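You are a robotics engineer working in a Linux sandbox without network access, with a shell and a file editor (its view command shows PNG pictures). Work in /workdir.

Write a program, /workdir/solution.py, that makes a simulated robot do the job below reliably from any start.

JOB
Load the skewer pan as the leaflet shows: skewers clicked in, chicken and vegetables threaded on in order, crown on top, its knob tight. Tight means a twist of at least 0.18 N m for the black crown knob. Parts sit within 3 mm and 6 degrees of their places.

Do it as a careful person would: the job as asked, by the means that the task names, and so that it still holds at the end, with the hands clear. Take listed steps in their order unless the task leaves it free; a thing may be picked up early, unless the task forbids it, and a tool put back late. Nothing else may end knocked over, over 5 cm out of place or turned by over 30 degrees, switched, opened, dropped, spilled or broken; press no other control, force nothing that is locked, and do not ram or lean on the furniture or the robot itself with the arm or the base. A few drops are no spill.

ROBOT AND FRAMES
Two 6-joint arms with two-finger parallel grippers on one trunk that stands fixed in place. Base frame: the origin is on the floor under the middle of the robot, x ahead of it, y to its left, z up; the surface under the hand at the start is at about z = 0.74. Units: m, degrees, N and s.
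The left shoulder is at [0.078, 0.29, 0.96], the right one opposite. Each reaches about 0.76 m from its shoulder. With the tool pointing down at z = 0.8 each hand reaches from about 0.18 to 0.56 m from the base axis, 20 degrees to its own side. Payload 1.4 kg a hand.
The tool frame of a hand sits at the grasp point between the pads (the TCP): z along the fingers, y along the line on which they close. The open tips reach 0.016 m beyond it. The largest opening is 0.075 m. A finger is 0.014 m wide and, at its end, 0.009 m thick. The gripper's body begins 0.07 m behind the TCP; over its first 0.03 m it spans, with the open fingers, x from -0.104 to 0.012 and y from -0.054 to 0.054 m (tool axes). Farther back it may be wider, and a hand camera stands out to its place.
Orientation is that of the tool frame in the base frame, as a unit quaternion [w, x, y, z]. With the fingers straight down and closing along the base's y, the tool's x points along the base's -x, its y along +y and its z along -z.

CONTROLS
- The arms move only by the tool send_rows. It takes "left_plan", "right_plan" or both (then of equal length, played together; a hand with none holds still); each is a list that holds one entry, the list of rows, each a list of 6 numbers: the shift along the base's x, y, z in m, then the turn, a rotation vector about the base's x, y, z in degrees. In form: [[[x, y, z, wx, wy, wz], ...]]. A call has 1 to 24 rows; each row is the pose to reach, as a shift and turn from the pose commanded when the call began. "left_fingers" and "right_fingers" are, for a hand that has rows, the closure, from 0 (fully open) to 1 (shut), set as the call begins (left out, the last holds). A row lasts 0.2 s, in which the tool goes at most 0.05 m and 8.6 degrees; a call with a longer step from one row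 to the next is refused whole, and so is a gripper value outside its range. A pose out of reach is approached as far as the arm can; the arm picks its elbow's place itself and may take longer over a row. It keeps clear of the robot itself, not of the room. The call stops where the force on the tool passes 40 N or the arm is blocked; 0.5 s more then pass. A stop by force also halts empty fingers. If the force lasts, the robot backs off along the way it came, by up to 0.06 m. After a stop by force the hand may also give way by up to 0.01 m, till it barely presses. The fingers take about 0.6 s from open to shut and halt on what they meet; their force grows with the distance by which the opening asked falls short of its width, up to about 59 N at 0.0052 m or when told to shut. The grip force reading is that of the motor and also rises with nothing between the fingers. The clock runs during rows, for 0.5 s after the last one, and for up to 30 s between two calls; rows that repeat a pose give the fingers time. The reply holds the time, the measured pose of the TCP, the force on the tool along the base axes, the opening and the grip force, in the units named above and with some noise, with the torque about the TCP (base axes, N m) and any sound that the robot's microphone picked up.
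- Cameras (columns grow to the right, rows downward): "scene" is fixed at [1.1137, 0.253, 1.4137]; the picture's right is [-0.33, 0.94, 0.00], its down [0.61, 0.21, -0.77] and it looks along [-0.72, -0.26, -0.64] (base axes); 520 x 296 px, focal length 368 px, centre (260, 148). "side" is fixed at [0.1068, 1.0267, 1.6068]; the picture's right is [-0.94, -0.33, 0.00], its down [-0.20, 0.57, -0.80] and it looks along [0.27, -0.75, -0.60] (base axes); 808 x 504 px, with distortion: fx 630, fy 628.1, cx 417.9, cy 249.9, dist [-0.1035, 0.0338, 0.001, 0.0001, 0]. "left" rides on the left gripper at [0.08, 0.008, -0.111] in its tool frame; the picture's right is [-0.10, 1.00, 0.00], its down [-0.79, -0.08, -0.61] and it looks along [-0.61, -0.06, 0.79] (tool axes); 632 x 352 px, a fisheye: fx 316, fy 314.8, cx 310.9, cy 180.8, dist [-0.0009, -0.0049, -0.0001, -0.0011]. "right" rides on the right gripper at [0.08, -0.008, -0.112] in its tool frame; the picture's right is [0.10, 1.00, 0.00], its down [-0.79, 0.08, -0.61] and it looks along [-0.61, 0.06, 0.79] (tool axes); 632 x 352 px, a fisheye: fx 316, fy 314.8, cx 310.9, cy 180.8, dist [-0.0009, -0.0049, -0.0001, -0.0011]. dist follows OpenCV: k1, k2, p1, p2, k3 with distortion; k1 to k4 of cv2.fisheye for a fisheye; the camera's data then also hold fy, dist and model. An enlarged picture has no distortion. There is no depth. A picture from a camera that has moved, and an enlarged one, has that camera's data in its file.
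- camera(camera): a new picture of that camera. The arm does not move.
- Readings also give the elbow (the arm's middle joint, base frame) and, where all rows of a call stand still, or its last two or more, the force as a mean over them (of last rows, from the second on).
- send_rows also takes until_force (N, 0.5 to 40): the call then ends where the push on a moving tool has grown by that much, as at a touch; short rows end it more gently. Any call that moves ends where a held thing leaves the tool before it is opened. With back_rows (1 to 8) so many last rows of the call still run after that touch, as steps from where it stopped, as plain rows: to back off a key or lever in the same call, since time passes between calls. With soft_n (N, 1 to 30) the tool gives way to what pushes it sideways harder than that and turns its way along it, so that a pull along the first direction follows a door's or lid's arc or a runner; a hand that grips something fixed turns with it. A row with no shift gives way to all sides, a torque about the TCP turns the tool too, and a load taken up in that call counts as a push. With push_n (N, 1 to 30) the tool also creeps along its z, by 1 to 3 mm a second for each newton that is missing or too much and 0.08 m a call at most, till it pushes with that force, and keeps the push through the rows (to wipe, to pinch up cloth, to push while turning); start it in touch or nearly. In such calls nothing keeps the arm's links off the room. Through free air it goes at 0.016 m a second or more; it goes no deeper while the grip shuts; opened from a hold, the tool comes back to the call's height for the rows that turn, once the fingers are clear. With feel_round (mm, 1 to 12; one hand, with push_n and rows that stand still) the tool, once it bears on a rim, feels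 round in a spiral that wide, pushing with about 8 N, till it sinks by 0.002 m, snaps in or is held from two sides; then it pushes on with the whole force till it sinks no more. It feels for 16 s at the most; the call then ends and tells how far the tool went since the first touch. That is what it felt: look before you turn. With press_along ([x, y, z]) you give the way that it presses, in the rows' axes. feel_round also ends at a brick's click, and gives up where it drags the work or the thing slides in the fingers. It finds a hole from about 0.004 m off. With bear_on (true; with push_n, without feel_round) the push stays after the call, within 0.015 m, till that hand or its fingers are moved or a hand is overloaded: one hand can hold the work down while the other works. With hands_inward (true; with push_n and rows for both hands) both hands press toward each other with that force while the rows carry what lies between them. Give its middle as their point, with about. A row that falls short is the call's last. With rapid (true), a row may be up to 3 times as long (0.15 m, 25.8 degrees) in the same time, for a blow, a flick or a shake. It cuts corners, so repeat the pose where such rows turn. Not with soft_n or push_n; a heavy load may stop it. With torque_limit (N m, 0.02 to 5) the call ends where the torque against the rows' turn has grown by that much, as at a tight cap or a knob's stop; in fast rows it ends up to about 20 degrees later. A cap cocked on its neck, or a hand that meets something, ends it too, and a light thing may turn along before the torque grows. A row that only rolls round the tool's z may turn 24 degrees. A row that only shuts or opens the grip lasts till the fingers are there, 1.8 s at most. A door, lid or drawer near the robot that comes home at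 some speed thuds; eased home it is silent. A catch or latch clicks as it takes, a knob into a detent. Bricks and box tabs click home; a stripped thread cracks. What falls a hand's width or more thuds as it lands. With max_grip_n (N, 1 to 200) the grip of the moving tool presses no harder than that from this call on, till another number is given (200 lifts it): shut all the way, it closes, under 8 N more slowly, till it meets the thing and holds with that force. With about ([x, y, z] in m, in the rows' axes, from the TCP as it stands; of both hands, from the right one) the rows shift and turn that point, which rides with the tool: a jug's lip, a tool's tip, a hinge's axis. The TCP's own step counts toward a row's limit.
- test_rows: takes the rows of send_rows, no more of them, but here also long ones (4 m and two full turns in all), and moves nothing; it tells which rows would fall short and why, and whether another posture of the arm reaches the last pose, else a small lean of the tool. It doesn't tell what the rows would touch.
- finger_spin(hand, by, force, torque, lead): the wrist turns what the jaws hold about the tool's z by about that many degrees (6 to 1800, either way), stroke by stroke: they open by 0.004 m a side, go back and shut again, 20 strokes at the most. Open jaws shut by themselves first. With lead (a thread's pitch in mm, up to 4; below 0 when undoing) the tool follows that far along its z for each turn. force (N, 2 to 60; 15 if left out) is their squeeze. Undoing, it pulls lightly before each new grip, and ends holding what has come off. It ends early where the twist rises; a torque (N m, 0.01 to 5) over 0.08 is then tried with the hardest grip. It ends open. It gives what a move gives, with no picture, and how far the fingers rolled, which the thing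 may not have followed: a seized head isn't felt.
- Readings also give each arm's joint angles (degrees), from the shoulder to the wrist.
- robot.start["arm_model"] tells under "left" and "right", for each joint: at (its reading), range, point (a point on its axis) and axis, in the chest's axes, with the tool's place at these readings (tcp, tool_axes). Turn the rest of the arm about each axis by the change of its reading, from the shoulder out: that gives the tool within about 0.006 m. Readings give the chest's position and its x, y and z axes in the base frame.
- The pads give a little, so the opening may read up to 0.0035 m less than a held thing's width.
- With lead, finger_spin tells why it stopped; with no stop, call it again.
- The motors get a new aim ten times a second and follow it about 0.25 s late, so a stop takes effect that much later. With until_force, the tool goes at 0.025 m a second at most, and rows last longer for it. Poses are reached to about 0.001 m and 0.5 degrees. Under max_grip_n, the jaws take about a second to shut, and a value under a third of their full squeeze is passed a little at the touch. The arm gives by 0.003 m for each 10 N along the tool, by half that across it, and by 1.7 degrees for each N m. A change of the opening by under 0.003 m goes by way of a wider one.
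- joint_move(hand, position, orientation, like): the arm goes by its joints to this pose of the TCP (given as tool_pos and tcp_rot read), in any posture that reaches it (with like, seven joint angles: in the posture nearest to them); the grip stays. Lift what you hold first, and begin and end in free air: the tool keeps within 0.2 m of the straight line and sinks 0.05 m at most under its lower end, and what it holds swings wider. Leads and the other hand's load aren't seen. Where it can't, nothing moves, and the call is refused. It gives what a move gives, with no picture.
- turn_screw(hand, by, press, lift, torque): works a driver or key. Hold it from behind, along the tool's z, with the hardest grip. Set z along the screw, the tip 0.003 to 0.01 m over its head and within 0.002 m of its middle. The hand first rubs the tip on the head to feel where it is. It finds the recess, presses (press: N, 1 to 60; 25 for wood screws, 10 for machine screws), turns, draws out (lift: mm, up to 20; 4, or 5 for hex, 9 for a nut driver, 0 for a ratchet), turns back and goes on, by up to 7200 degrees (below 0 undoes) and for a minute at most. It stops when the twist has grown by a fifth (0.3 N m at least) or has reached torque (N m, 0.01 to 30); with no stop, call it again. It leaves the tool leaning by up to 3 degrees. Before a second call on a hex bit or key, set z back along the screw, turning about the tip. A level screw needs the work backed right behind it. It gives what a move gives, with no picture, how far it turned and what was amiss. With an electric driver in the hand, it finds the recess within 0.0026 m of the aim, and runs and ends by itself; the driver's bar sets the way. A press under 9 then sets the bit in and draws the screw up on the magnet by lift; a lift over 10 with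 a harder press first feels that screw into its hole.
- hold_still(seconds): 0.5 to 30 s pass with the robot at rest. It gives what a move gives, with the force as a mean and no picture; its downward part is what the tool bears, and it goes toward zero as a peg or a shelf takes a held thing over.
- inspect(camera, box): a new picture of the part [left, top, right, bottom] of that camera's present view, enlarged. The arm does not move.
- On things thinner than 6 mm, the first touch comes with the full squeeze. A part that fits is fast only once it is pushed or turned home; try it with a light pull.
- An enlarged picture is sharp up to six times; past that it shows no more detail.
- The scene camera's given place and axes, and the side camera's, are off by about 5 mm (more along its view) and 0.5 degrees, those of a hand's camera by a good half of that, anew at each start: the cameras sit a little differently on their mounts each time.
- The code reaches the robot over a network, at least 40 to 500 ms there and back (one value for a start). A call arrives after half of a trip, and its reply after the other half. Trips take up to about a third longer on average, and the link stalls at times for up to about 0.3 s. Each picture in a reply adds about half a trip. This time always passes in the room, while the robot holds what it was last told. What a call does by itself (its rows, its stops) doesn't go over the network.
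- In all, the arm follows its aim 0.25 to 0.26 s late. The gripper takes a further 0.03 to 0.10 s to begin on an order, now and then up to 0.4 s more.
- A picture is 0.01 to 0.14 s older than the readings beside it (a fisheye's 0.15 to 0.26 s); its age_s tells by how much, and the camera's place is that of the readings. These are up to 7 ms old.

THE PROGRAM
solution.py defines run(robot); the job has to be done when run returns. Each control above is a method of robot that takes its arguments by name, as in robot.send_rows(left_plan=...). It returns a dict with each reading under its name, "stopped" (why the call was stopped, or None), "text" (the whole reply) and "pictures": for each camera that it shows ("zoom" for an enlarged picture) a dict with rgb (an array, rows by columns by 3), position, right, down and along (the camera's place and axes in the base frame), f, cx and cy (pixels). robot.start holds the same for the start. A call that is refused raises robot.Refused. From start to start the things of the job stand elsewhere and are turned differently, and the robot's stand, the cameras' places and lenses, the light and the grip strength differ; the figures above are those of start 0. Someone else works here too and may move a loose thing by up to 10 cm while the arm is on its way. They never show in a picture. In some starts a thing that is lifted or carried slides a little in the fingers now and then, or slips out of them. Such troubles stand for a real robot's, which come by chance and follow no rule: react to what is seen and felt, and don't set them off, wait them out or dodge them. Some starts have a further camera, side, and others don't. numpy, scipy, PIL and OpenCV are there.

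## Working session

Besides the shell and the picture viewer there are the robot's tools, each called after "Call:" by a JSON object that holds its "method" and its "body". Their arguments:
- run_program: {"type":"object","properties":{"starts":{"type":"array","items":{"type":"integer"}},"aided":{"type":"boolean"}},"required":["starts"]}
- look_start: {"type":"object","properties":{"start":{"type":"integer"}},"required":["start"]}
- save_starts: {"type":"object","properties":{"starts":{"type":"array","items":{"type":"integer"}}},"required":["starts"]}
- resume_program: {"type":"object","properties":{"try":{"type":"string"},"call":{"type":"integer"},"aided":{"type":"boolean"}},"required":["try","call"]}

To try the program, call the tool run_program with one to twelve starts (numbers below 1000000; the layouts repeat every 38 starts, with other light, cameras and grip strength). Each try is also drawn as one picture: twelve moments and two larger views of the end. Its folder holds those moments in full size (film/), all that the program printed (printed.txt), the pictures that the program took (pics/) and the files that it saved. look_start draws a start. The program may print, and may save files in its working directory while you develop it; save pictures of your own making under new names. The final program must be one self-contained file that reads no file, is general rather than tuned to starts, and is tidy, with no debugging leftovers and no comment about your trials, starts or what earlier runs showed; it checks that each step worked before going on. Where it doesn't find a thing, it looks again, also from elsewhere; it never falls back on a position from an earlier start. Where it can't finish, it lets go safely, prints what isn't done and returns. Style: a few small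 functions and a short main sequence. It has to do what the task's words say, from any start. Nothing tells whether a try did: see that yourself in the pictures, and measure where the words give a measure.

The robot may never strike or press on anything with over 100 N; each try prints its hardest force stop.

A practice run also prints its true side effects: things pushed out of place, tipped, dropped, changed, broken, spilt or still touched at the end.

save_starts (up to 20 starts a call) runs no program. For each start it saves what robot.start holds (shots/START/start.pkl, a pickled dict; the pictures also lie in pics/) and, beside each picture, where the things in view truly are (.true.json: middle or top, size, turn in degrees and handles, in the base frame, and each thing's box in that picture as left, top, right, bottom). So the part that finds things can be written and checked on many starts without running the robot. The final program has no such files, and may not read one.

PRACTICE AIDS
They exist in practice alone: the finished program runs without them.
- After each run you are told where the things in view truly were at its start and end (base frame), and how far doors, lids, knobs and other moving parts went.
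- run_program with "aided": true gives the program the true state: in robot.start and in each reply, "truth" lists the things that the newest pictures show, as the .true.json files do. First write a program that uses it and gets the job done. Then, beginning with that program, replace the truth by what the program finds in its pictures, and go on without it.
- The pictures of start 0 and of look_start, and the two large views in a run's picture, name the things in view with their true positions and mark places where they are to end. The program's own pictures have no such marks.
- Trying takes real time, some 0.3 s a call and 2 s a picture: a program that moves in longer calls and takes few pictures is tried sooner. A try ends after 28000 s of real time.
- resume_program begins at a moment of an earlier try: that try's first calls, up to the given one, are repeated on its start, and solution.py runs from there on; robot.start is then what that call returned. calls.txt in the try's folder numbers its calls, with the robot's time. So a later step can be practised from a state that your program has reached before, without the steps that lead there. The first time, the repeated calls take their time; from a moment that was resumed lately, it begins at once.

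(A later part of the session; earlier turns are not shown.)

```bash
cd /workdir; cat src/j_steps.py src/dbg.py
```

```text
# ---------------------------------------------------------------- the steps of the leaflet

TIGHT = 0.26


def move_pan(job):
    """Draw the pan by its post, or turn it by its rim, so that the right arm reaches all sockets well.

    Tells whether it has been moved.
    """
    arm, middle, (shift, twist, blockers) = job.right, job.pan()[0], pan_move(job)
    track = pan_track(job, shift, twist) + [0, 0, 0, 0.01]
    holds = [(middle + UP * 0.013, side) for side in (-0.098, 0.098)] if twist else [(middle + UP * 0.118, 0.0)]
    if length(shift) + abs(twist) == 0 or not all(
            shift_part(job, [part], lambda part: free_spots(job, part, part.pos, track)) for part in blockers):
        return False
    if (rot := clutch(job, *[clutching(job, *hold, shift, twist) for hold in holds])) is None:
        return False
    trace_arm(arm, "wanted %s %.1f" % ((job.pan()[0] + shift) * 1000, arm.state[17] + twist))
    pos = arm.pose()[0]
    for share in 0.34, 0.67, 1:
        goal, axes = swung(middle + share * shift, pos + share * shift, rot, share * twist)
        arm.go(goal, axes, step=0.01, free=False)
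    arm.go(goal + (goal - arm.pose()[0]) * FLAT, axes, step=0.01, free=False)
    trace_arm(arm, "drag", goal, axes)
    let_go(arm)
    arm.expect_pan(middle + shift, spin(twist) @ job.pan()[1], 0.01)
    rise(arm, TABLE + 0.2)
    find_pan(job)
    trace_arm(arm, "found %s %.1f" % (job.pan()[0] * 1000, arm.state[17]))
    return True


def make_room(job):
    """Move away the parts near the pan that could not be taken well once it is loaded."""
    loaded, pos = copy(job), job.pan()[0]
    loaded.stacks = [len(LAYERS)] * 3
    for part in job.loose("knob", *FOOD):
        ratings = (plan(arm, (part.pos, taking(loaded, arm, part)))[0] for arm in (job.right, job.left))
        if length((part.pos - pos) * FLAT) < 0.2 and all(rating < 0.005 for rating in ratings):
            shift_part(job, [part], lambda part: free_spots(job, part, part.pos, np.array([[*pos, 0.15]])))


def route(job, part, seat, leg):
    """The rating and the attitude of the best way for the right hand to take a part and bring it to the seat."""
    arm, first = job.right, taking(job, job.right, part)

    def both(rot):
        twist = job.right.state[17] - bearing(part.rot[:, 0])
        swerve = bearing(-rot[:, 0]) + twist - bearing(seat - arm.base)
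        (poses, room), (more, space) = first(rot), leg(spin(twist - 120 * round(swerve / 120)) @ rot)
        return poses + more, min(room, space)

    stages = [(part.pos, both)] if part.kind == "crown" else [(part.pos, first), (seat, leg)]
    return plan(arm, *stages, leans=LEANS if part.tilt() < 9 else [])


def handovers(job, part, seat, leg, least):
    """The free spots from which the right hand could bring the part to the seat with more than the least rating."""
    others = copy(job)
    others.parts = [other for other in job.parts if other is not part]
    rated = [(route(others, Part(part.kind, spot), seat, leg)[0], spot) for spot in free_spots(job, part, HANDOVER)]
    return [spot for rating, spot in sorted(rated, key=lambda option: -round(option[0], 3)) if rating > least]


def fetch(job, kind, seat, top, without=None):
    """Get a part of this kind into the right hand; returns the attitude in which to bring it to the seat.

    A part that lies out of reach, tilted or awkwardly is first moved to a better spot.
    """
    arm = job.right
    for attempt in range(6):
        leg = putting(job, Part(kind, seat), seat, top, without)
        if arm.held:
            rot = best_heading(arm, seat, 0, lambda rot: leg(upright(job, arm, rot)))[1]
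            if rot is not None:
                trace_plan("deliver", [upright(job, arm, rot)])
                return upright(job, arm, rot)
            if kind == "skewer":
                raise Trouble("the skewer cannot be brought to its socket")
            put_aside(job, arm)
        routes = [(*route(job, part, seat, leg), part) for part in job.loose(kind)]
        rating, rot, part = max(routes, key=lambda option: option[0], default=(0, None, None))
        awkward = kind != "skewer" and (rot is None or attempt == 0 and rating < 0.6 * plan(arm, (seat, leg))[0])
        if awkward and shift_part(job, job.loose(kind), lambda part: handovers(job, part, seat, leg, 1.4 * rating)):
            continue
        if rot is None:
            break
        trace_plan(kind + " %.1f" % (rating * 1000), [rot])
        take(job, arm, part, rot)
    raise Trouble("no %s is found within reach" % kind)


def latch(job, index, pos, rot):
    """Press a skewer down, harder and harder, until it snaps in; tells whether it has."""
    for force in 3, 6, 10, 14:
        if not job.clicked(index):
            press(job.right, pos, rot, force)
    return job.clicked(index)


def click_in(job, index):
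    """Bring a skewer to its socket, unless one stands in it, and click it in."""
    arm, seat = job.right, lambda: job.socket(index)
    if job.stacks[index] < 0:
        rot = fetch(job, "skewer", seat(), TABLE + 0.175)
        job.attend(index)
        slip_on(job, seat, rot, SPIGOT, 0.012, 0.0013, lambda rot: latch(job, index, *holding(arm, seat(), rot)))
        job.stacks[index] = 0
    else:
        job.attend(index)
        if (rot := clutch(job, clutching(job, seat() + UP * (SKEWER - 0.024)))) is None:
            raise Trouble("the loose skewer is out of reach")
        latch(job, index, arm.pose()[0], rot)
    let_go(arm)
    rise(arm, TABLE + 0.185)
    if not job.clicked(index):
        raise Trouble("the skewer is not latched")


def thread(job, index):
    """Put the next piece on a skewer and take it down as far as there is room for the hand."""
    arm, seat = job.right, lambda: job.next_seat(index)
    kind, entry = LAYERS[job.stacks[index]][index], SKEWER - COLLAR - PIECE * job.stacks[index]
    rot = fetch(job, kind, seat() + UP * (entry - 0.04), TABLE + 0.195, index)
    job.attend(index)
    rot = slip_on(job, seat, rot, entry, 0.01, 0.0015)
    columns, height = job.columns(index), entry - 0.02
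    while height > 0.006 and clearance(*holding(arm, seat() + UP * (height - 0.003), rot), arm.gap + 0.022, columns) > 0.003:
        height -= 0.003
    trace_arm(arm, "drop %.3f" % height)
    arm.go(*holding(arm, seat() + UP * height, rot), step=0.012, free=False)
    let_go(arm)
    seated = piece_seated(job, index)
    rise(arm, TABLE + 0.185)
    if not seated and not any(piece_seated(job, index) for _ in visit(job, seat())):
        raise Trouble("the %s is not seen in its place" % kind)
    job.stacks[index] += 1


def put_crown(job):
    def settle(rot):
        press(arm, *holding(arm, seat(), rot), 2)
        check(job, arm)
        trace_hold(arm, seat())
        return offset(arm, seat())[2] < 0.003

    arm, seat = job.right, lambda: job.pan()[0] + UP * SHOULDER
    rot = fetch(job, "crown", seat(), TABLE + 0.205)
    slip_on(job, seat, rot, STUD_TOP - SHOULDER, 0.016, 0.0012, settle)
    job.mounted.append("crown")
    let_go(arm)
    rise(arm, TABLE + 0.2)


def arc(arm, axis, pos, rot, first, last):
    """Joint angles that swing a pose about the vertical through a point; None if they are out of reach."""
    path = [arm.middle]
    for angle in np.linspace(first, last, int(abs(last - first) / 7) + 2):
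        path.append(arm.solve(*swung(axis, pos, rot, angle), path[-1], margin=2.0))
        if path[-1] is None:
            return None
    return path[1:]


def start_knob(job):
    """Set the knob on the stud and turn it until its thread holds against a light pull."""
    def catch(rot):
        pos = holding(arm, seat() + UP * THREAD, rot)[0]
        press(arm, pos, rot, 2)
        trace_hold(arm, seat())
        path = next(filter(None, (arc(arm, seat(), pos, rot, 0, -angle) for angle in (60, 45, 30))), [arm.links()])
        arm.follow(path, push=2.0, free=False)
        low = arm.pose()[0][2]
        trace_hold(arm, seat())
        arm.follow(arm.straight(arm.pose()[0] + UP * 0.009, arm.pose()[1], 0.004), free=False)
        trace_hold(arm, seat())
        return arm.pose()[0][2] < low + 0.004

    arm, seat = job.right, lambda: job.pan()[0] + UP * (SHOULDER + HUB)
    rot = fetch(job, "knob", seat(), TABLE + 0.21)
    slip_on(job, seat, spin(30) @ rot, STUD_TOP - SHOULDER - HUB, 0.0045, 0.001, catch)
    job.mounted.append("knob")
    let_go(arm)
    rise(arm, TABLE + 0.21)


def knob_height(job, view):
    """How far the knob on the stud is above the crown."""
    seat = job.pan()[0] + UP * (SHOULDER + HUB)
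    fits = [locate(view, knob_shape, seat + UP * 0.003, spin(angle), [0.0002, 0.0002, 0.004, 0.1, 0.1, 8])
            for angle in (0, 20, 40)]
    pos, rot, support = max(fits, key=lambda found: found[2])
    trace("knob", view, knob_shape, pos, rot, support)
    if support < 0.4:
        raise Trouble("the knob is not seen on the stud")
    return pos[2] - seat[2]


def turn_knob(arm, path):
    """Grip the knob, turn it along a path a little at a time and let go; tells whether it has resisted enough."""
    arm.grip(0, max_grip_n=SQUEEZE["knob"])
    if not grips(arm, Part("knob", ORIGIN)):
        raise Trouble("the fingers have missed the knob")
    twists = []
    for first in range(1, len(path), 3):
        arm.follow(path[first:first + 3], push=1.0, free=False)
        axis = arm.pose()[1][:, 2]
        twist = (-axis @ arm.reply[arm.side + "_torque"] - arm.friction[5] * STIFFNESS[5]) / -axis[2]
        twists.append(twist)
        if twist > TIGHT:
            break
    trace_arm(arm, "stroke %s %s" % (np.array(twists) * 100, arm.friction * 100))
    let_go(arm)
    return twist > TIGHT


def tighten(job):
    """Turn the knob down, stroke by stroke, until it sits on the crown and is tight."""
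    def stroke(first, last, height):
        seat = job.pan()[0] + UP * (SHOULDER + HUB + height)
        return arc(arm, seat, grasp_point(Part("knob", seat), rot), rot, first, last)

    arm, height, tight = job.right, THREAD, False
    heading = bearing(job.pan()[0] - arm.base)
    for half, lean in product((90, 60, 30), range(0, 55, 5)):
        rot = attitude(heading, lean)
        if stroke(half, -half, 0.03) and stroke(half, -half, 0):
            break
    else:
        raise Trouble("the knob is out of reach")
    trace_plan("tighten %d" % half, [rot])
    arm.opening = 0.05
    travel(arm, *arm.pose(stroke(half, half, 0.03)[0]))
    for _ in range(1500 // half):
        view = arm.look(job.pan()[0] + UP * 0.16, 0.08)
        if not sight_pan(job, arm, view, 0.002):
            raise Trouble("the pan is not where it was")
        height = max(knob_height(job, view), 0)
        trace_arm(arm, "knob height %.1f pan %.1f" % (height * 1000, arm.state[17]))
        if tight and height < 0.0015:
            job.mounted.append("tight")
            return rise(arm, TABLE + 0.22)
        arm.go(*arm.pose(stroke(half, half, height)[0]), step=0.012, free=False)
        tight = turn_knob(arm, stroke(half, -half, height))
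        arm.follow(stroke(bearing(-arm.pose()[1][:, 0] @ spin(heading)), half, height), free=False)
    raise Trouble("the knob does not get tight")


# ---------------------------------------------------------------- main sequence

def steps_left(job):
    """The steps that are still to do, in the leaflet's order: a name, a function and its further arguments.

    Of the three sockets the farthest comes first, so that the hand need not reach past the others.
    """
    order = sorted(range(3), key=lambda index: (job.stacks[index], -length(job.socket(index) - job.right.base)))
    steps = [("skewer %d" % (index + 1), click_in, index) for index in order if not job.clicked(index) and not job.mounted]
    steps += [("%s on skewer %d" % (kinds[index], index + 1), thread, index) for layer, kinds in enumerate(LAYERS)
              for index in order if job.stacks[index] <= layer]
    return steps + [step for step in (("crown", put_crown), ("knob", start_knob), ("tight", tighten))
                    if step[0] not in job.mounted]


def withdraw(job):
    """Take the hands up, open unless they carry something."""
    for arm in job.left, job.right:
        if not (arm.held and grips(arm, arm.held)) and arm.opening == 0:
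            let_go(arm)
        rise(arm, TABLE + 0.22)


def take_stock(job):
    withdraw(job)
    survey(job)
    if not job.right.held and not job.mounted:
        for _ in range(3):
            if not move_pan(job):
                break
        make_room(job)


def clear_hands(job):
    for action in withdraw, lambda job: [put_aside(job, arm) for arm in (job.left, job.right) if arm.held], lambda job: [park(arm) for arm in (job.left, job.right)]:
        try:
            action(job)
        except (Trouble, job.right.robot.Refused) as trouble:
            print("While clearing the hands:", trouble)


def run(robot):
    robot = Spy(robot)
    job, setbacks = Job(robot), Counter()
    while steps_left(job) and setbacks[len(steps_left(job))] < 5:
        try:
            take_stock(job)
            while steps_left(job):
                name, step, *arguments = steps_left(job)[0]
                print("STEP", name, job.right.reply["clock"])
                step(job, *arguments)
                job.current = None
        except (Trouble, robot.Refused) as trouble:
            print("TROUBLE Looking again, as", trouble)
            setbacks[len(steps_left(job))] += 1
            job.surveys += 1
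    clear_hands(job)
    print("Not done: " + ", ".join(step[0] for step in steps_left(job)) if steps_left(job) else "The pan is loaded.")

# ---- dev only
import pickle,os
np.set_printoptions(suppress=True,linewidth=220,precision=1,floatmode='fixed')
_N=[0]
def overlay(view,shape,pos,rot,im=None,col=(0,255,0)):
    sc=2 if view.fisheye is not None else 1
    if im is None:
        im=cv2.resize(view.rgb[:,:,::-1],None,fx=sc,fy=sc,interpolation=cv2.INTER_CUBIC)
        m=cv2.resize(view.clear,None,fx=sc,fy=sc,interpolation=cv2.INTER_NEAREST)<.5;im[m]=(im[m]*[1,.75,.75]).astype(np.uint8)
    px=view.pixels(shape((view.pos-pos)@rot)[:,0]@rot.T+pos)
    for u,v in np.clip((px+.5)*sc-.5,-99,1999): cv2.circle(im,(int(u*16),int(v*16)),18,col,-1,cv2.LINE_AA,4)
    return im
def trace(tag,view,shape,pos,rot,support):
    _N[0]+=1;im=overlay(view,shape,pos,rot);cv2.putText(im,'%d %s %.2f'%(_N[0],tag,support),(5,25),0,.8,(0,255,255),2)
    cv2.imwrite(OUT+'t%03d_%s.jpg'%(_N[0],tag),im,[cv2.IMWRITE_JPEG_QUALITY,85])
    print('  [%d]'%_N[0],tag,'%.2f'%support,pos*1000,np.degrees(turn_of(rot)))
OUT=''
def show(A,tag='',p=None,R=None):
    r=A.reply;h=A.side;a,b=A.pose()
    print(tag,'t',r['clock'],*(['err',(a-p)*1000] if p is not None else ['p',a*1000]),*([np.degrees(turn_of(b@R.T))] if R is not None else []),'F',r[h+'_wrist_force'],'gap',A.gap,sounds(r))
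def sounds(r): return [l for l in r['text'].split('\n') if l.strip() and not l.startswith(('left_','right_','clock','chest','truth','taken','stops so far','left joints','right joints')) and 'cx and cy' not in l and 'picture' not in l and 'pics/' not in l]
def things(r,name): return [t for t in r.get('truth',[]) if name in t['name']]
def pan_truth(r):
    pan=things(r,'pan')[0];y=np.radians(pan['yaw']);return np.array([*(np.array(pan['centre'][:2])-0.0335*np.array([np.cos(y),np.sin(y)])),0.74]),pan['yaw']
LOG=[]
class Spy:
    n=0
    def __init__(s,robot): s.r=robot;s.start=robot.start;s.Refused=robot.Refused;s.last=robot.start;Spy.me=s
    def __getattr__(s,k):
        f=getattr(s.r,k)
        def g(**kw):
            r=f(**kw);Spy.n+=1
            if r.get('truth'): s.last=r;TRUE.update({(t['name'],round(t['centre'][0],2),round(t['centre'][1],2)):t for t in r['truth']})
            if sounds(r): print('   SOUND',Spy.n,sounds(r))
            return r
        return g
_look=Arm.look
def _look2(s,*a,**k):
    v=_look(s,*a,**k);v.n=Spy.n;LOG.append(dict(n=Spy.n,zoom=bool(a),side=s.side,pos=v.pos,axes=v.axes,tool=s.pose(),gap=s.gap,q=s.links(),state=s.state.copy(),cov=s.cov.copy(),truth=Spy.me.last.get('truth')))
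    pickle.dump(LOG,open(OUT+'views.pkl','wb'));return v
Arm.look=_look2
def trace_arm(A,tag,p=None,R=None): show(A,'  '+tag,p,R)
def trace_hold(A,seat):
    p,r=A.pose();print('  hold t',A.reply['clock'],'off',offset(A,seat)*1000,'tilt',(r@A.held.rot[:,2])[:2]*57.3,'in hand',A.held.pos*1000,'F',A.reply[A.side+'_wrist_force'],'gap',A.gap)
def true_parts(robot):
    """Parts from the start's truth (aided experiments)."""
    T=robot.start['truth'];out=[]
    for t in T:
        c=np.array(t['centre']);k=t['name'].split()[0]
        if k in FOOD: out.append(Part(k,c-UP*.011))
        if 'crown' in t['name']: out.append(Part('crown',at_height(c-.0155*towards(t['yaw']+90),TABLE),spin(t['yaw'])))
    sk=[np.array(t['centre']) for t in T if 'steel' in t['name']]
    a,b=sorted(sk,key=lambda p:-p[1])[:2];out.append(Part('block',at_height(b,TABLE),spin(bearing(a-b)-90)))
    out+=[Part('skewer',at_height(p,TABLE+BLOCK_TOP)) for p in (a,b,2*b-a)]
    return out
def calib(job,A,robot):
    robot.camera(camera='scene');c,yaw=pan_truth(robot.last)
    A.state[15:]=[*c[:2],yaw];A.cov[15:,15:]=np.diag([.01,.01,3])**2
    rad=bearing(c-A.base)
    for h,l,z in ((0,10,1.0),(-45,0,.97),(-15,30,1.0),(45,0,.97),(15,20,1.08)):
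        for more in range(0,40,5):
            p,r=viewpoint(A,c+UP*.03,attitude(rad+h,l+more),z);q=A.solve(p,r,A.middle)
            if q is not None and length((p-A.base)*FLAT)>.17: A.swing(q);ok=sight_pan(job, A, A.look());break
    print(ok,A.state[:6],A.state[6:12]*1000,np.degrees(A.state[12:15]),(A.state[15:17]-c[:2])*1000,A.state[17]-yaw)
def lh(r): return (round(np.degrees(np.arcsin(-r[2,0]))),round(bearing(-r[:,0]))) if r is not None else None
def trace_plan(tag,rots): print('plan',tag,[lh(r) for r in rots])
def trace_peaks(ch,shape,best): print('  peaks',getattr(getattr(shape,'__self__',0),'kind','pan'),[(np.round(ch.points[c][:2],2).tolist(),round(float(best[c]),2)) for c in ch.peaks(best,.15,3)])
def trace_tint(t,odds): print('  tint',t*100,{k[:3]:round(float(v),1) for k,v in odds.items()})
def trace_parts(job):
    T=list(TRUE.values());out=[]
    for p in job.parts:
        d=[length((np.array(t['centre'])-p.pos)*FLAT) for t in T if p.kind in t['name']]
        out.append('%s %.2f t%d %s'%(p.kind[:4],p.support,p.tilt(),'%d'%(min(d)*1000) if d else np.round(p.pos[:2]*1000)))
    print('PARTS',len(out),out)
    pickle.dump(dict(parts=[(p.kind,p.pos,p.rot,p.support) for p in job.parts],states=(job.left.state,job.right.state)),open(OUT+'survey%d.pkl'%(1+sum(f.startswith('survey') for f in os.listdir(OUT or '.'))),'wb'))
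TRUE={}
_print=print
def print(*a):
    with open(OUT+'log.txt','a') as f: _print(*a,file=f)
```

```bash
cd /workdir; cat cls2.py; cat sub.py; cat dev.py | head -80; cat simplan.py; cat t_pm.py
```

```text
exec(open('cls1.py').read().split('for P,w in')[0])
for P in 88,92,95:
    F=np.array([feat(s,(5,P),.8) for s in S])[:,1:]
    print(P)
    for k in range(4):
        f=F[y==k];print('  ',K[k],'red',np.percentile(f[:,0],[0,.5,2,50,99.5,100]),'yellow',np.percentile(f[:,1],[0,.5,50,99.5,100]),'ratio',np.percentile(f[:,1]/f[:,0],[0,100]))
def sub(f,a,b):
    f='/workdir/src/'+[g for g in __import__('os').listdir('/workdir/src') if g.startswith(f)][0];s=open(f).read();assert s.count(a)==1,(f,s.count(a),a);open(f,'w').write(s.replace(a,b))
def cut(f,a,b,new=''):
    """replace from marker a up to (not including) marker b"""
    f='/workdir/src/'+[g for g in __import__('os').listdir('/workdir/src') if g.startswith(f)][0];s=open(f).read();i=s.index(a);j=s.index(b,i) if b else len(s);open(f,'w').write(s[:i]+new+s[j:])
import pickle,json,glob,sys,os,types
for f in sorted(glob.glob('/workdir/src/[a-z]_*.py'))+['/workdir/src/dbg.py']: exec(compile(open(f).read(),f,'exec'))
from mont import mont
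OUT='/workdir/pics/'
np.set_printoptions(suppress=True,linewidth=200,precision=2,floatmode='fixed')
def truth(i):
    T={}
    for f in glob.glob(f'/workdir/shots/{i}/pics/*.true.json'):
        for t in json.load(open(f))['things']: T[(t['name'],tuple(t['centre']))]=t
    return list(T.values())
def start(i): return pickle.load(open(f'/workdir/shots/{i}/start.pkl','rb'))
def load(f):
    f=f.replace('.png','').replace('.json','')
    d=json.load(open(f+'.json'));d={k:np.array(v) if isinstance(v,list) else v for k,v in d.items()}
    d['rgb']=cv2.imread(f+'.png')[:,:,::-1].copy();return d
_M=pickle.load(open('/workdir/runs/012_start30/cal.pkl','rb'))[4:6]
def mkarm(side,i=0):
    st=start(i);st['arm_model'],st['chest position']=_M
    return Arm(types.SimpleNamespace(start=st),side)
def views(run):
    """Logged views of a run as View objects (needs the calls' pictures in order)."""
    log=pickle.load(open(f'/workdir/runs/{run}/views.pkl','rb'))
    files=[f for f in sorted(glob.glob(f'/workdir/runs/{run}/pics/*.png'),key=lambda f:int(os.path.basename(f).split('_')[0])) if not os.path.basename(f).startswith('000') and 'scene' not in f and 'side' not in f]
    files=files[-len(log):] if len(files)>len(log) else files
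    out=[]
    for l,f in zip(log,files):
        v=View(load(f),l['pos'],l['axes']);v.log=l;v.file=f;pos,rot=l['tool']
        body = np.array([[x, y, z] for x in (-0.06, 0.014) for y in (-0.055, 0.055) for z in (-0.064, -0.1)])
        for corners in finger(1, l['gap']), finger(-1, l['gap']), body: v.hide(corners @ rot.T + pos)
        out.append(v)
    return out
def ortho(v,c,half,n=400):
    g=np.mgrid[half:-half:n*1j,half:-half:n*1j].transpose(1,2,0)
    return sample(v.rgb,v.pixels(c+np.concatenate([g,0*g[...,:1]],-1)))
def mkjob(i):
    st=start(i);st['arm_model'],st['chest position']=_M;T=truth(i)
    sk=sorted([t for t in T if 'steel' in t['name']],key=lambda t:-t['centre'][1])
    st['truth']=[t for t in T if 'steel' not in t['name']]+sk
    robot=types.SimpleNamespace(start=st);job=Job(robot);job.parts=true_parts(robot)
    c,yaw=pan_truth({'truth':[t for t in T if t['name']=='skewer pan']})
    for A in job.left,job.right: A.state[15:]=[*c[:2],yaw]
    return job
print=_print
def runjob(run,n=1):
    d=pickle.load(open(f'/workdir/runs/{run}/survey{n}.pkl','rb'));i=int(run.split('start')[1])%38
    st=start(i);st['arm_model'],st['chest position']=_M;job=Job(types.SimpleNamespace(start=st))
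    job.parts=[Part(*p[:3]) for p in d['parts']];job.left.state,job.right.state=d['states']
    job.places=[job.pan()[0][:2]]+[p.pos[:2] for p in job.parts];return job
def drawjob(job,extra=[]):
    im=np.full((400,640,3),90,np.uint8);px=lambda p:(int(320-p[1]*500),int(440-p[0]*500))
    for b in job.loose('board'): [cv2.circle(im,px(p),1,(255,255,255),-1) for p in board_shape(0)[:,0]@b.rot.T+b.pos]
    for c in job.columns(): cv2.circle(im,px(c),int(c[3]*500),(0,255,255),1)
    for c in extra: cv2.circle(im,px(c),int(c[3]*500) if len(c)>3 else 4,(255,0,255),1)
    return im
_trace=trace
def trace(*a): pass
def trace_tint(*a): pass
def trace_peaks(*a): pass
# offline: run the step planning with teleporting hands
from dev import *
import dev,time,sys
G=vars(dev);out=[]
def take(job,arm,part,rot):
    job.parts.remove(part);pos=grasp_point(part,rot);arm.held=Part(part.kind,(part.pos-pos)@rot,rot.T@part.rot);arm.at=(pos,rot)
    arm.pose=lambda q=None:arm.at
    out.append('%s%s%d'%('' if arm.side=='right' else 'L',part.kind[:3],round(lean_of(rot))))
def set_down(job,arm,spot,rot):
    job.parts.append(Part(arm.held.kind,spot,spin(bearing(rot@arm.held.rot[:,0]))));arm.held=None;out.append('>%d'%round(lean_of(rot)))
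G.update(take=take,set_down=set_down,trace_plan=lambda *a:None)
def sim(job):
    arm=job.right;shift,twist,blockers=pan_move(job);track=pan_track(job,shift,twist)+[0,0,0,.01]
    ok=all(shift_part(job,[p],lambda part: free_spots(job, part, part.pos, track)) for p in blockers)
    if ok: arm.state[15:]+=[*shift[:2],twist]
    out.append('pan%.2f s%d t%d rem%d|'%(length((job.pan()[0]-arm.base)*FLAT),length(shift)*1000,twist,remoteness(job,ORIGIN,0)*1000));make_room(job);out.append('|')
    while steps_left(job):
        name,step,*a=steps_left(job)[0]
        if step is click_in: rot=fetch(job,'skewer',job.socket(a[0]),TABLE+.175);job.stacks[a[0]]=0;job.sounds[a[0]]=['snap']
        elif step is thread:
            i=a[0];entry=SKEWER-COLLAR-PIECE*job.stacks[i]
            rot=fetch(job,LAYERS[job.stacks[i]][i],job.next_seat(i)+UP*(entry-.04),TABLE+.195,i);job.stacks[i]+=1
        elif step is put_crown: rot=fetch(job,'crown',job.pan()[0]+UP*SHOULDER,TABLE+.205);job.mounted.append('crown')
        elif step is start_knob: rot=fetch(job,'knob',job.pan()[0]+UP*(SHOULDER+HUB),TABLE+.21);job.mounted+=['knob','tight']
        arm.held=None;out.append(',')
if __name__=='__main__':
  for run in sys.argv[1:]:
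    out.clear();t=time.time()
    try: sim(runjob(run))
    except Trouble as e: out.append(str(e))
    print(run,'%ds'%(time.time()-t),''.join(o if o[0] in '>,' else ' '+o for o in out),flush=True)
from dev import *
import time
for i in range(38):
    try: job=mkjob(i)
    except Exception as e: print(i,e);continue
    job.places=[job.pan()[0][:2]]+[p.pos[:2] for p in job.parts]
    t=time.time();s,tw,b=pan_move(job)
    print(i,'r %.3f rem %d -> shift %d twist %d rem %d blockers %d  %.1fs'%(length((job.pan()[0]-job.right.base)*FLAT),remoteness(job,ORIGIN,0)*1000,length(s)*1000,tw,remoteness(job,s,tw)*1000,len(b),time.time()-t),flush=True)
```

```bash
cd /workdir; cat mkset.py | head -50; ls runs | tail -30; ls runs/040_start24 | head -20; ls runs/040_start24 | wc -l; du -sh runs; df -h . | tail -1
```

```text
from dev import *
import sys
out=[]
for run in sys.argv[2:]:
    try: log=pickle.load(open(f'/workdir/runs/{run}/views.pkl','rb'))
    except Exception as e: print(run,e);continue
    files=[f for f in sorted(glob.glob(f'/workdir/runs/{run}/pics/*.png'),key=lambda f:int(os.path.basename(f).split('_')[0])) if not os.path.basename(f).startswith('000') and 'scene' not in f and 'side' not in f]
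    if len(files)!=len(log): print(run,'mismatch',len(files),len(log));continue
    grey={};n=0
    for k,(l,f) in enumerate(zip(log,files)):
        if not l['zoom']: grey[l['side']]=(l,f);continue
        if l['gap']<.05 and l['pos'][2]<1.03 or not l['truth']: continue
        d=json.load(open(f.replace('.png','.json')))
        T=[t for t in l['truth'] if t['name'].split()[0] in FOOD and t['centre'][2]<.77]
        if not T: continue
        d['rgb']=np.zeros((632,632,3),np.uint8);v=View({k:np.array(x) if isinstance(x,list) else x for k,x in d.items()},l['pos'],l['axes'])
        c=v.point([316,316],.767)
        t=min(T,key=lambda t:length((np.array(t['centre'])-c)*FLAT))
        if length((np.array(t['centre'])-c)*FLAT)>.022: continue
        far=l['pos'][2]>1.0
        if not far and k%3: continue
        v=View(load(f),l['pos'],l['axes']);pos,rot=l['tool']
        for corners in finger(1,l['gap']),finger(-1,l['gap']): v.hide(corners@rot.T+pos)
        kind=t['name'].split()[0];p=Part(kind,(c if far else np.array(t['centre'])+UP*.011)-UP*PIECE)
        if not(measure(v,p,.004,15 if far else 5) and p.support>.55): continue
        gl,gf=grey[l['side']];w=View(load(gf),gl['pos'],gl['axes']);pos,rot=gl['tool']
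        body = np.array([[x, y, z] for x in (-0.06, 0.014) for y in (-0.055, 0.055) for z in (-0.064, -0.1)])
        for corners in finger(1,gl['gap']),finger(-1,gl['gap']),body: w.hide(corners@rot.T+pos)
        g=np.median(w.rgb[w.clear>.5],0)+1
        out.append(dict(run=run,f=f,kind=kind,far=far,pos=p.pos,rot=p.rot,c=c,log={k:l[k] for k in('pos','axes','tool','gap','side')},grey=g,sup=p.support));n+=1
    print(run,n,flush=True)
pickle.dump(out,open(sys.argv[1],'wb'))
033_start0
033_start14
033_start15
033_start16
033_start17
033_start18
033_start19
033_start2
033_start20
033_start21
033_start22
033_start23
034_start20
035_start20
036_start20
037_start9
038_start9
039_start9
040_start17
040_start18
040_start20
040_start24
040_start25
040_start26
040_start27
040_start28
040_start29
040_start31
040_start32
040_start33
calls.txt
film
film.png
log.txt
pics
printed.txt
solution.py
survey1.pkl
survey2.pkl
survey3.pkl
survey4.pkl
survey5.pkl
t001_spot.jpg
t002_spot.jpg
t003_pan.jpg
t004_pan.jpg
t005_pan.jpg
t006_pan.jpg
t007_chicken.jpg
t008_face.jpg
840
8.5G	runs
/dev/vda        252G   11G   72G  13% /
```

```bash
cd /workdir; cat cls1.py; for s in 17 18 20 24 25 26 27 28 29 31 32 33; do echo "== $s"; grep -c "" runs/040_start$s/calls.txt; ls runs/040_start$s/pics/*.png | wc -l; tail -1 runs/040_start$s/calls.txt | cut -c1-80; grep TROUB runs/040_start$s/log.txt | cut -c26-90 | sort | uniq -c; done
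```

```text
from dev import *
S=pickle.load(open('set.pkl','rb'))
def mk(s):
    v=View.__new__(View);vars(v).update(s['v']);return v
def feat(s,P=(5,92),w=.8):
    v=mk(s);top=s['top']
    pts=np.vstack([ring(top-UP*d,r,24)[:,0] for r,d in ((.007,0),(.011,0),(.015,.002),(.018,.006),(.021,.008))])
    px=v.pixels(pts);px=px[sample(v.clear,px)>.5]
    t=-np.diff(np.log((sample(v.rgb,px)+5.0)/s['grey']**w))
    return np.r_[np.percentile(t[:,0],P),np.percentile(t[:,1],P[1])]
K=list(FOOD);y=np.array([K.index(s['kind']) for s in S]);far=np.array([s['far'] for s in S])
for P,w in product([(5,85),(5,92),(10,80)],(.6,.8,1)):
    F=np.array([feat(s,P,w) for s in S])
    M=np.array([F[y==k].mean(0) for k in range(4)]);D=np.array([F[y==k].std(0) for k in range(4)])
    d=length((F[:,None]-M)/D);own=d[np.arange(len(y)),y];d2=d.copy();d2[np.arange(len(y)),y]=99;m=d2.min(1)-own
    print(P,w,'wrong',(m<0).sum(),'margin<1',(m<1).sum(),'min',np.sort(m)[:6],'own max',np.sort(own)[-4:])
    if P==(5,85) and w==.8:
        print(M,D,sep='\n');im=np.zeros((500,1000,3),np.uint8);col=[(0,255,255),(0,255,0),(200,200,255),(0,120,255)]
        for f,k,fa in zip(F,y,far):
            cv2.circle(im,(int(50+f[1]*350),int(480-f[2]*200)),2,col[k],-1 if fa else 1);cv2.circle(im,(int(750+f[0]*350),int(480-f[2]*200)),2,col[k],-1 if fa else 1)
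        W=np.hstack([S[i]['patch'] for i in np.argsort(m)[:12]])[:,:,::-1];im=np.vstack([im,np.pad(W,((0,0),(0,40),(0,0)))]);cv2.imwrite('pics/m.png',im)
== 17
849
380
849 1546.4 s send_rows
      1  no skewer is found within reach
      1  the pan is not where it was
      1  the right arm was stopped: stopped in row 3 (right hand): the he
      1  the right arm was stopped: stopped in row 5 (right hand): the ar
      1  the right arm was stopped: stopped in row 6 (right hand): the ar
      1  the right arm was stopped: stopped in row 8 (right hand): the ar
      1  the skewer is not where it was
== 18
949
283
949 1762.3 s send_rows
== 20
1149
652
1149 2502.1 s send_rows
      5  no carrot is found within reach
      2  the chicken is not where it was
      1  the courgette is not where it was
      1  the fingers do not get round the chicken
== 24
904
487
904 1561.3 s send_rows
      5  the chicken is not where it was
== 25
1059
520
1059 2462.1 s send_rows
      5  no courgette is found within reach
      2  no skewer is found within reach
== 26
1627
942
1627 3522.2 s send_rows
      5  no carrot is found within reach
      1  the courgette does not go on
      1  the pan is not where it was
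== 27
981
317
981 2061.5 s send_rows
      1  the courgette is not where it was
== 28
1024
319
1024 2185.9 s send_rows
      1  the squash is not where it was
== 29
1079
370
1079 2160.3 s send_rows
      1  the carrot is not where it was
      1  the fingers are in the way of something
== 31
1579
597
1579 3339.6 s send_rows
      1  the chicken does not go on
      2  the chicken has turned in the fingers
      1  the knob does not go on
      1  the pan is not where it was
      1  the right arm does not reach [ 0.5 -0.2  1.0]
== 32
1043
429
1043 2253.5 s send_rows
      7  the pan is not where it was
== 33
985
294
985 2143.5 s send_rows
```

```bash
cd /workdir; python t_pm.py; for s in 17 18 20 24 25 26 27 28 29 31 32 33; do echo "== $s"; grep -E "wanted|found|plan clutch" runs/040_start$s/log.txt | cut -c1-60; done
```

```text
0 r 0.523 rem 53 -> shift 59 twist 0 rem 0 blockers 0  0.4s
1 r 0.518 rem 44 -> shift 50 twist 0 rem 0 blockers 0  0.2s
2 r 0.409 rem 0 -> shift 0 twist 0 rem 0 blockers 0  0.2s
3 r 0.496 rem 15 -> shift 0 twist 0 rem 15 blockers 0  0.2s
4 r 0.406 rem 0 -> shift 0 twist 0 rem 0 blockers 0  0.2s
5 r 0.536 rem 72 -> shift 80 twist 0 rem 0 blockers 0  0.2s
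6 r 0.464 rem 9 -> shift 0 twist 0 rem 9 blockers 0  0.2s
7 r 0.556 rem 89 -> shift 60 twist -30 rem 0 blockers 0  0.5s
8 r 0.466 rem 0 -> shift 0 twist 0 rem 0 blockers 0  0.2s
9 r 0.539 rem 91 -> shift 40 twist -45 rem 0 blockers 0  1.0s
10 r 0.493 rem 36 -> shift 40 twist 0 rem 0 blockers 0  0.4s
11 r 0.435 rem 0 -> shift 0 twist 0 rem 0 blockers 0  0.3s
12 r 0.549 rem 68 -> shift 30 twist -30 rem 13 blockers 0  1.5s
13 r 0.474 rem 0 -> shift 0 twist 0 rem 0 blockers 0  0.2s
14 r 0.519 rem 35 -> shift 40 twist 0 rem 0 blockers 0  0.2s
15 r 0.678 rem 218 -> shift 159 twist 45 rem 97 blockers 2  2.3s
16 r 0.454 rem 10 -> shift 0 twist 0 rem 10 blockers 0  0.2s
17 r 0.516 rem 70 -> shift 10 twist -45 rem 8 blockers 0  1.8s
18 r 0.523 rem 56 -> shift 60 twist 0 rem 0 blockers 0  0.2s
19 r 0.504 rem 59 -> shift 60 twist 0 rem 0 blockers 0  0.2s
20 r 0.384 rem 0 -> shift 0 twist 0 rem 0 blockers 0  0.1s
21 r 0.602 rem 147 -> shift 30 twist -45 rem 66 blockers 0  1.6s
22 r 0.541 rem 72 -> shift 80 twist 0 rem 0 blockers 0  0.2s
23 r 0.544 rem 64 -> shift 20 twist -30 rem 18 blockers 0  1.2s
24 r 0.403 rem 0 -> shift 0 twist 0 rem 0 blockers 0  0.2s
25 r 0.594 rem 137 -> shift 70 twist 0 rem 67 blockers 0  1.4s
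26 r 0.547 rem 76 -> shift 90 twist 0 rem 0 blockers 0  0.3s
27 r 0.512 rem 44 -> shift 50 twist 0 rem 0 blockers 0  0.3s
28 r 0.492 rem 39 -> shift 39 twist 0 rem 0 blockers 0  0.2s
29 r 0.532 rem 52 -> shift 30 twist -30 rem 0 blockers 0  0.5s
30 r 0.451 rem 0 -> shift 0 twist 0 rem 0 blockers 0  0.1s
31 r 0.584 rem 132 -> shift 110 twist 0 rem 22 blockers 1  1.7s
32 r 0.556 rem 93 -> shift 30 twist -45 rem 20 blockers 0  1.6s
33 r 0.541 rem 60 -> shift 60 twist 0 rem 0 blockers 0  0.2s
34 r 0.503 rem 20 -> shift 20 twist 0 rem 0 blockers 0  0.2s
35 r 0.507 rem 42 -> shift 50 twist 0 rem 0 blockers 0  0.2s
36 r 0.501 rem 47 -> shift 29 twist 0 rem 16 blockers 0  0.5s
37 r 0.525 rem 63 -> shift 30 twist -30 rem 0 blockers 0  0.5s
== 17
TROUBLE Looking again, as no skewer is found within reach
plan clutch 15.0 [(30, 0)]
  wanted [ 496.7 -282.1  740.0] -87.0 t 356.2 p [ 587.7 -307
  found [ 495.9 -280.3  740.0] -91.2 t 386.4 p [ 350.3 -278.
== 18
plan clutch 14.1 [(25, 45)]
  wanted [ 502.9 -155.2  740.0] 263.9 t 196.9 p [ 560.1 -154
  found [ 500.3 -156.8  740.0] -108.6 t 229.0 p [ 362.2 -192
== 20
TROUBLE Looking again, as no carrot is found within reach
TROUBLE Looking again, as no carrot is found within reach
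TROUBLE Looking again, as no carrot is found within reach
TROUBLE Looking again, as no carrot is found within reach
TROUBLE Looking again, as no carrot is found within reach
== 24
== 25
plan clutch 3.1 [(20, -45)]
  wanted [ 560.4 -135.0  740.0] 320.2 t 156.2 p [ 561.1 -188
  found [ 599.7 -147.4  740.0] -66.1 t 195.8 p [ 420.9 -173.
plan clutch 5.3 [(20, -30)]
  wanted [ 561.2 -133.3  740.0] -21.0 t 211.3 p [ 548.4 -229
  found [ 612.4 -144.4  740.0] -49.9 t 250.4 p [ 419.3 -171.
plan clutch 6.6 [(25, -30)]
  wanted [ 563.4 -132.9  740.0] -20.0 t 264.8 p [ 561.4 -223
  found [ 615.1 -146.7  740.0] -46.8 t 302.5 p [ 420.7 -170.
TROUBLE Looking again, as no skewer is found within reach
plan clutch 7.4 [(20, -15)]
  wanted [ 556.9 -135.5  740.0] -17.5 t 450.4 p [ 587.6 -238
  found [ 613.0 -145.9  740.0] -47.3 t 488.4 p [ 414.4 -171.
plan clutch 8.4 [(20, -30)]
  wanted [ 553.5 -130.8  740.0] -17.2 t 502.7 p [ 561.7 -225
  found [ 611.8 -146.5  740.0] -47.4 t 541.3 p [ 413.1 -169.
plan clutch 8.4 [(25, -30)]
  wanted [ 553.1 -130.3  740.0] -17.2 t 556.7 p [ 561.7 -225
  found [ 608.8 -145.8  740.0] -48.6 t 595.5 p [ 410.2 -171.
TROUBLE Looking again, as no skewer is found within reach
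plan clutch 6.9 [(-10, -90)]
  wanted [ 561.0 -131.7  740.0] -18.3 t 809.3 p [ 515.9 -144
  found [ 578.9 -144.2  740.0] -25.7 t 850.8 p [ 417.7 -172.
plan clutch 14.6 [(30, 30)]
  wanted [ 553.4 -130.9  740.0] -25.6 t 863.8 p [ 573.7 -147
  found [ 554.1 -145.3  740.0] -37.1 t 899.5 p [ 409.9 -169.
TROUBLE Looking again, as no courgette is found within reach
TROUBLE Looking again, as no courgette is found within reach
TROUBLE Looking again, as no courgette is found within reach
TROUBLE Looking again, as no courgette is found within reach
TROUBLE Looking again, as no courgette is found within reach
== 26
plan clutch 13.2 [(30, 30)]
plan clutch 15.0 [(35, 30)]
  wanted [474.1 -99.0 740.0] -84.3 t 671.2 p [533.6 -37.1 86
  found [471.9 -98.6 740.0] -86.2 t 707.5 p [ 341.0 -149.3  
TROUBLE Looking again, as no carrot is found within reach
TROUBLE Looking again, as no carrot is found within reach
TROUBLE Looking again, as no carrot is found within reach
TROUBLE Looking again, as no carrot is found within reach
TROUBLE Looking again, as no carrot is found within reach
== 27
plan clutch 14.9 [(25, 15)]
  wanted [ 510.5 -198.9  740.0] 265.1 t 240.4 p [ 546.0 -142
  found [ 499.8 -185.5  740.0] -75.8 t 277.1 p [ 367.5 -222.
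== 28
plan clutch 13.8 [(20, 15)]
  wanted [ 488.9 -154.0  740.0] 276.3 t 189.1 p [ 522.9 -156
  found [ 490.6 -150.7  740.0] -78.3 t 221.4 p [ 348.6 -192.
== 29
plan clutch 14.8 [(25, 30)]
plan clutch 14.8 [(25, 30)]
  wanted [453.1 -27.3 740.0] -88.6 t 321.5 p [487.9  16.5 86
  found [452.4 -24.0 740.0] -83.0 t 358.0 p [ 329.0 -105.4 1
== 31
plan clutch 12.5 [(10, -60)]
  wanted [ 521.1 -174.4  740.0] 325.8 t 207.9 p [ 522.4 -139
  found [ 539.9 -178.1  740.0] -41.1 t 252.3 p [ 379.8 -204.
plan clutch 14.1 [(20, 15)]
  wanted [ 514.0 -164.0  740.0] -42.3 t 1539.6 p [ 535.9 -18
  found [ 525.4 -173.5  740.0] -52.5 t 1576.1 p [ 372.7 -199
== 32
plan clutch 14.3 [(30, 45)]
  wanted [516.3 -82.9 740.0] 235.7 t 179.0 p [616.2 -91.7 76
  found [508.3 -52.2 740.0] -121.2 t 218.7 p [ 383.9 -137.3 
== 33
plan clutch 14.8 [(30, 30)]
  wanted [429.2   7.9 740.0] 272.5 t 209.4 p [491.5  25.9 86
  found [429.5   6.0 740.0] -91.3 t 246.8 p [ 313.4  -79.1 1
```

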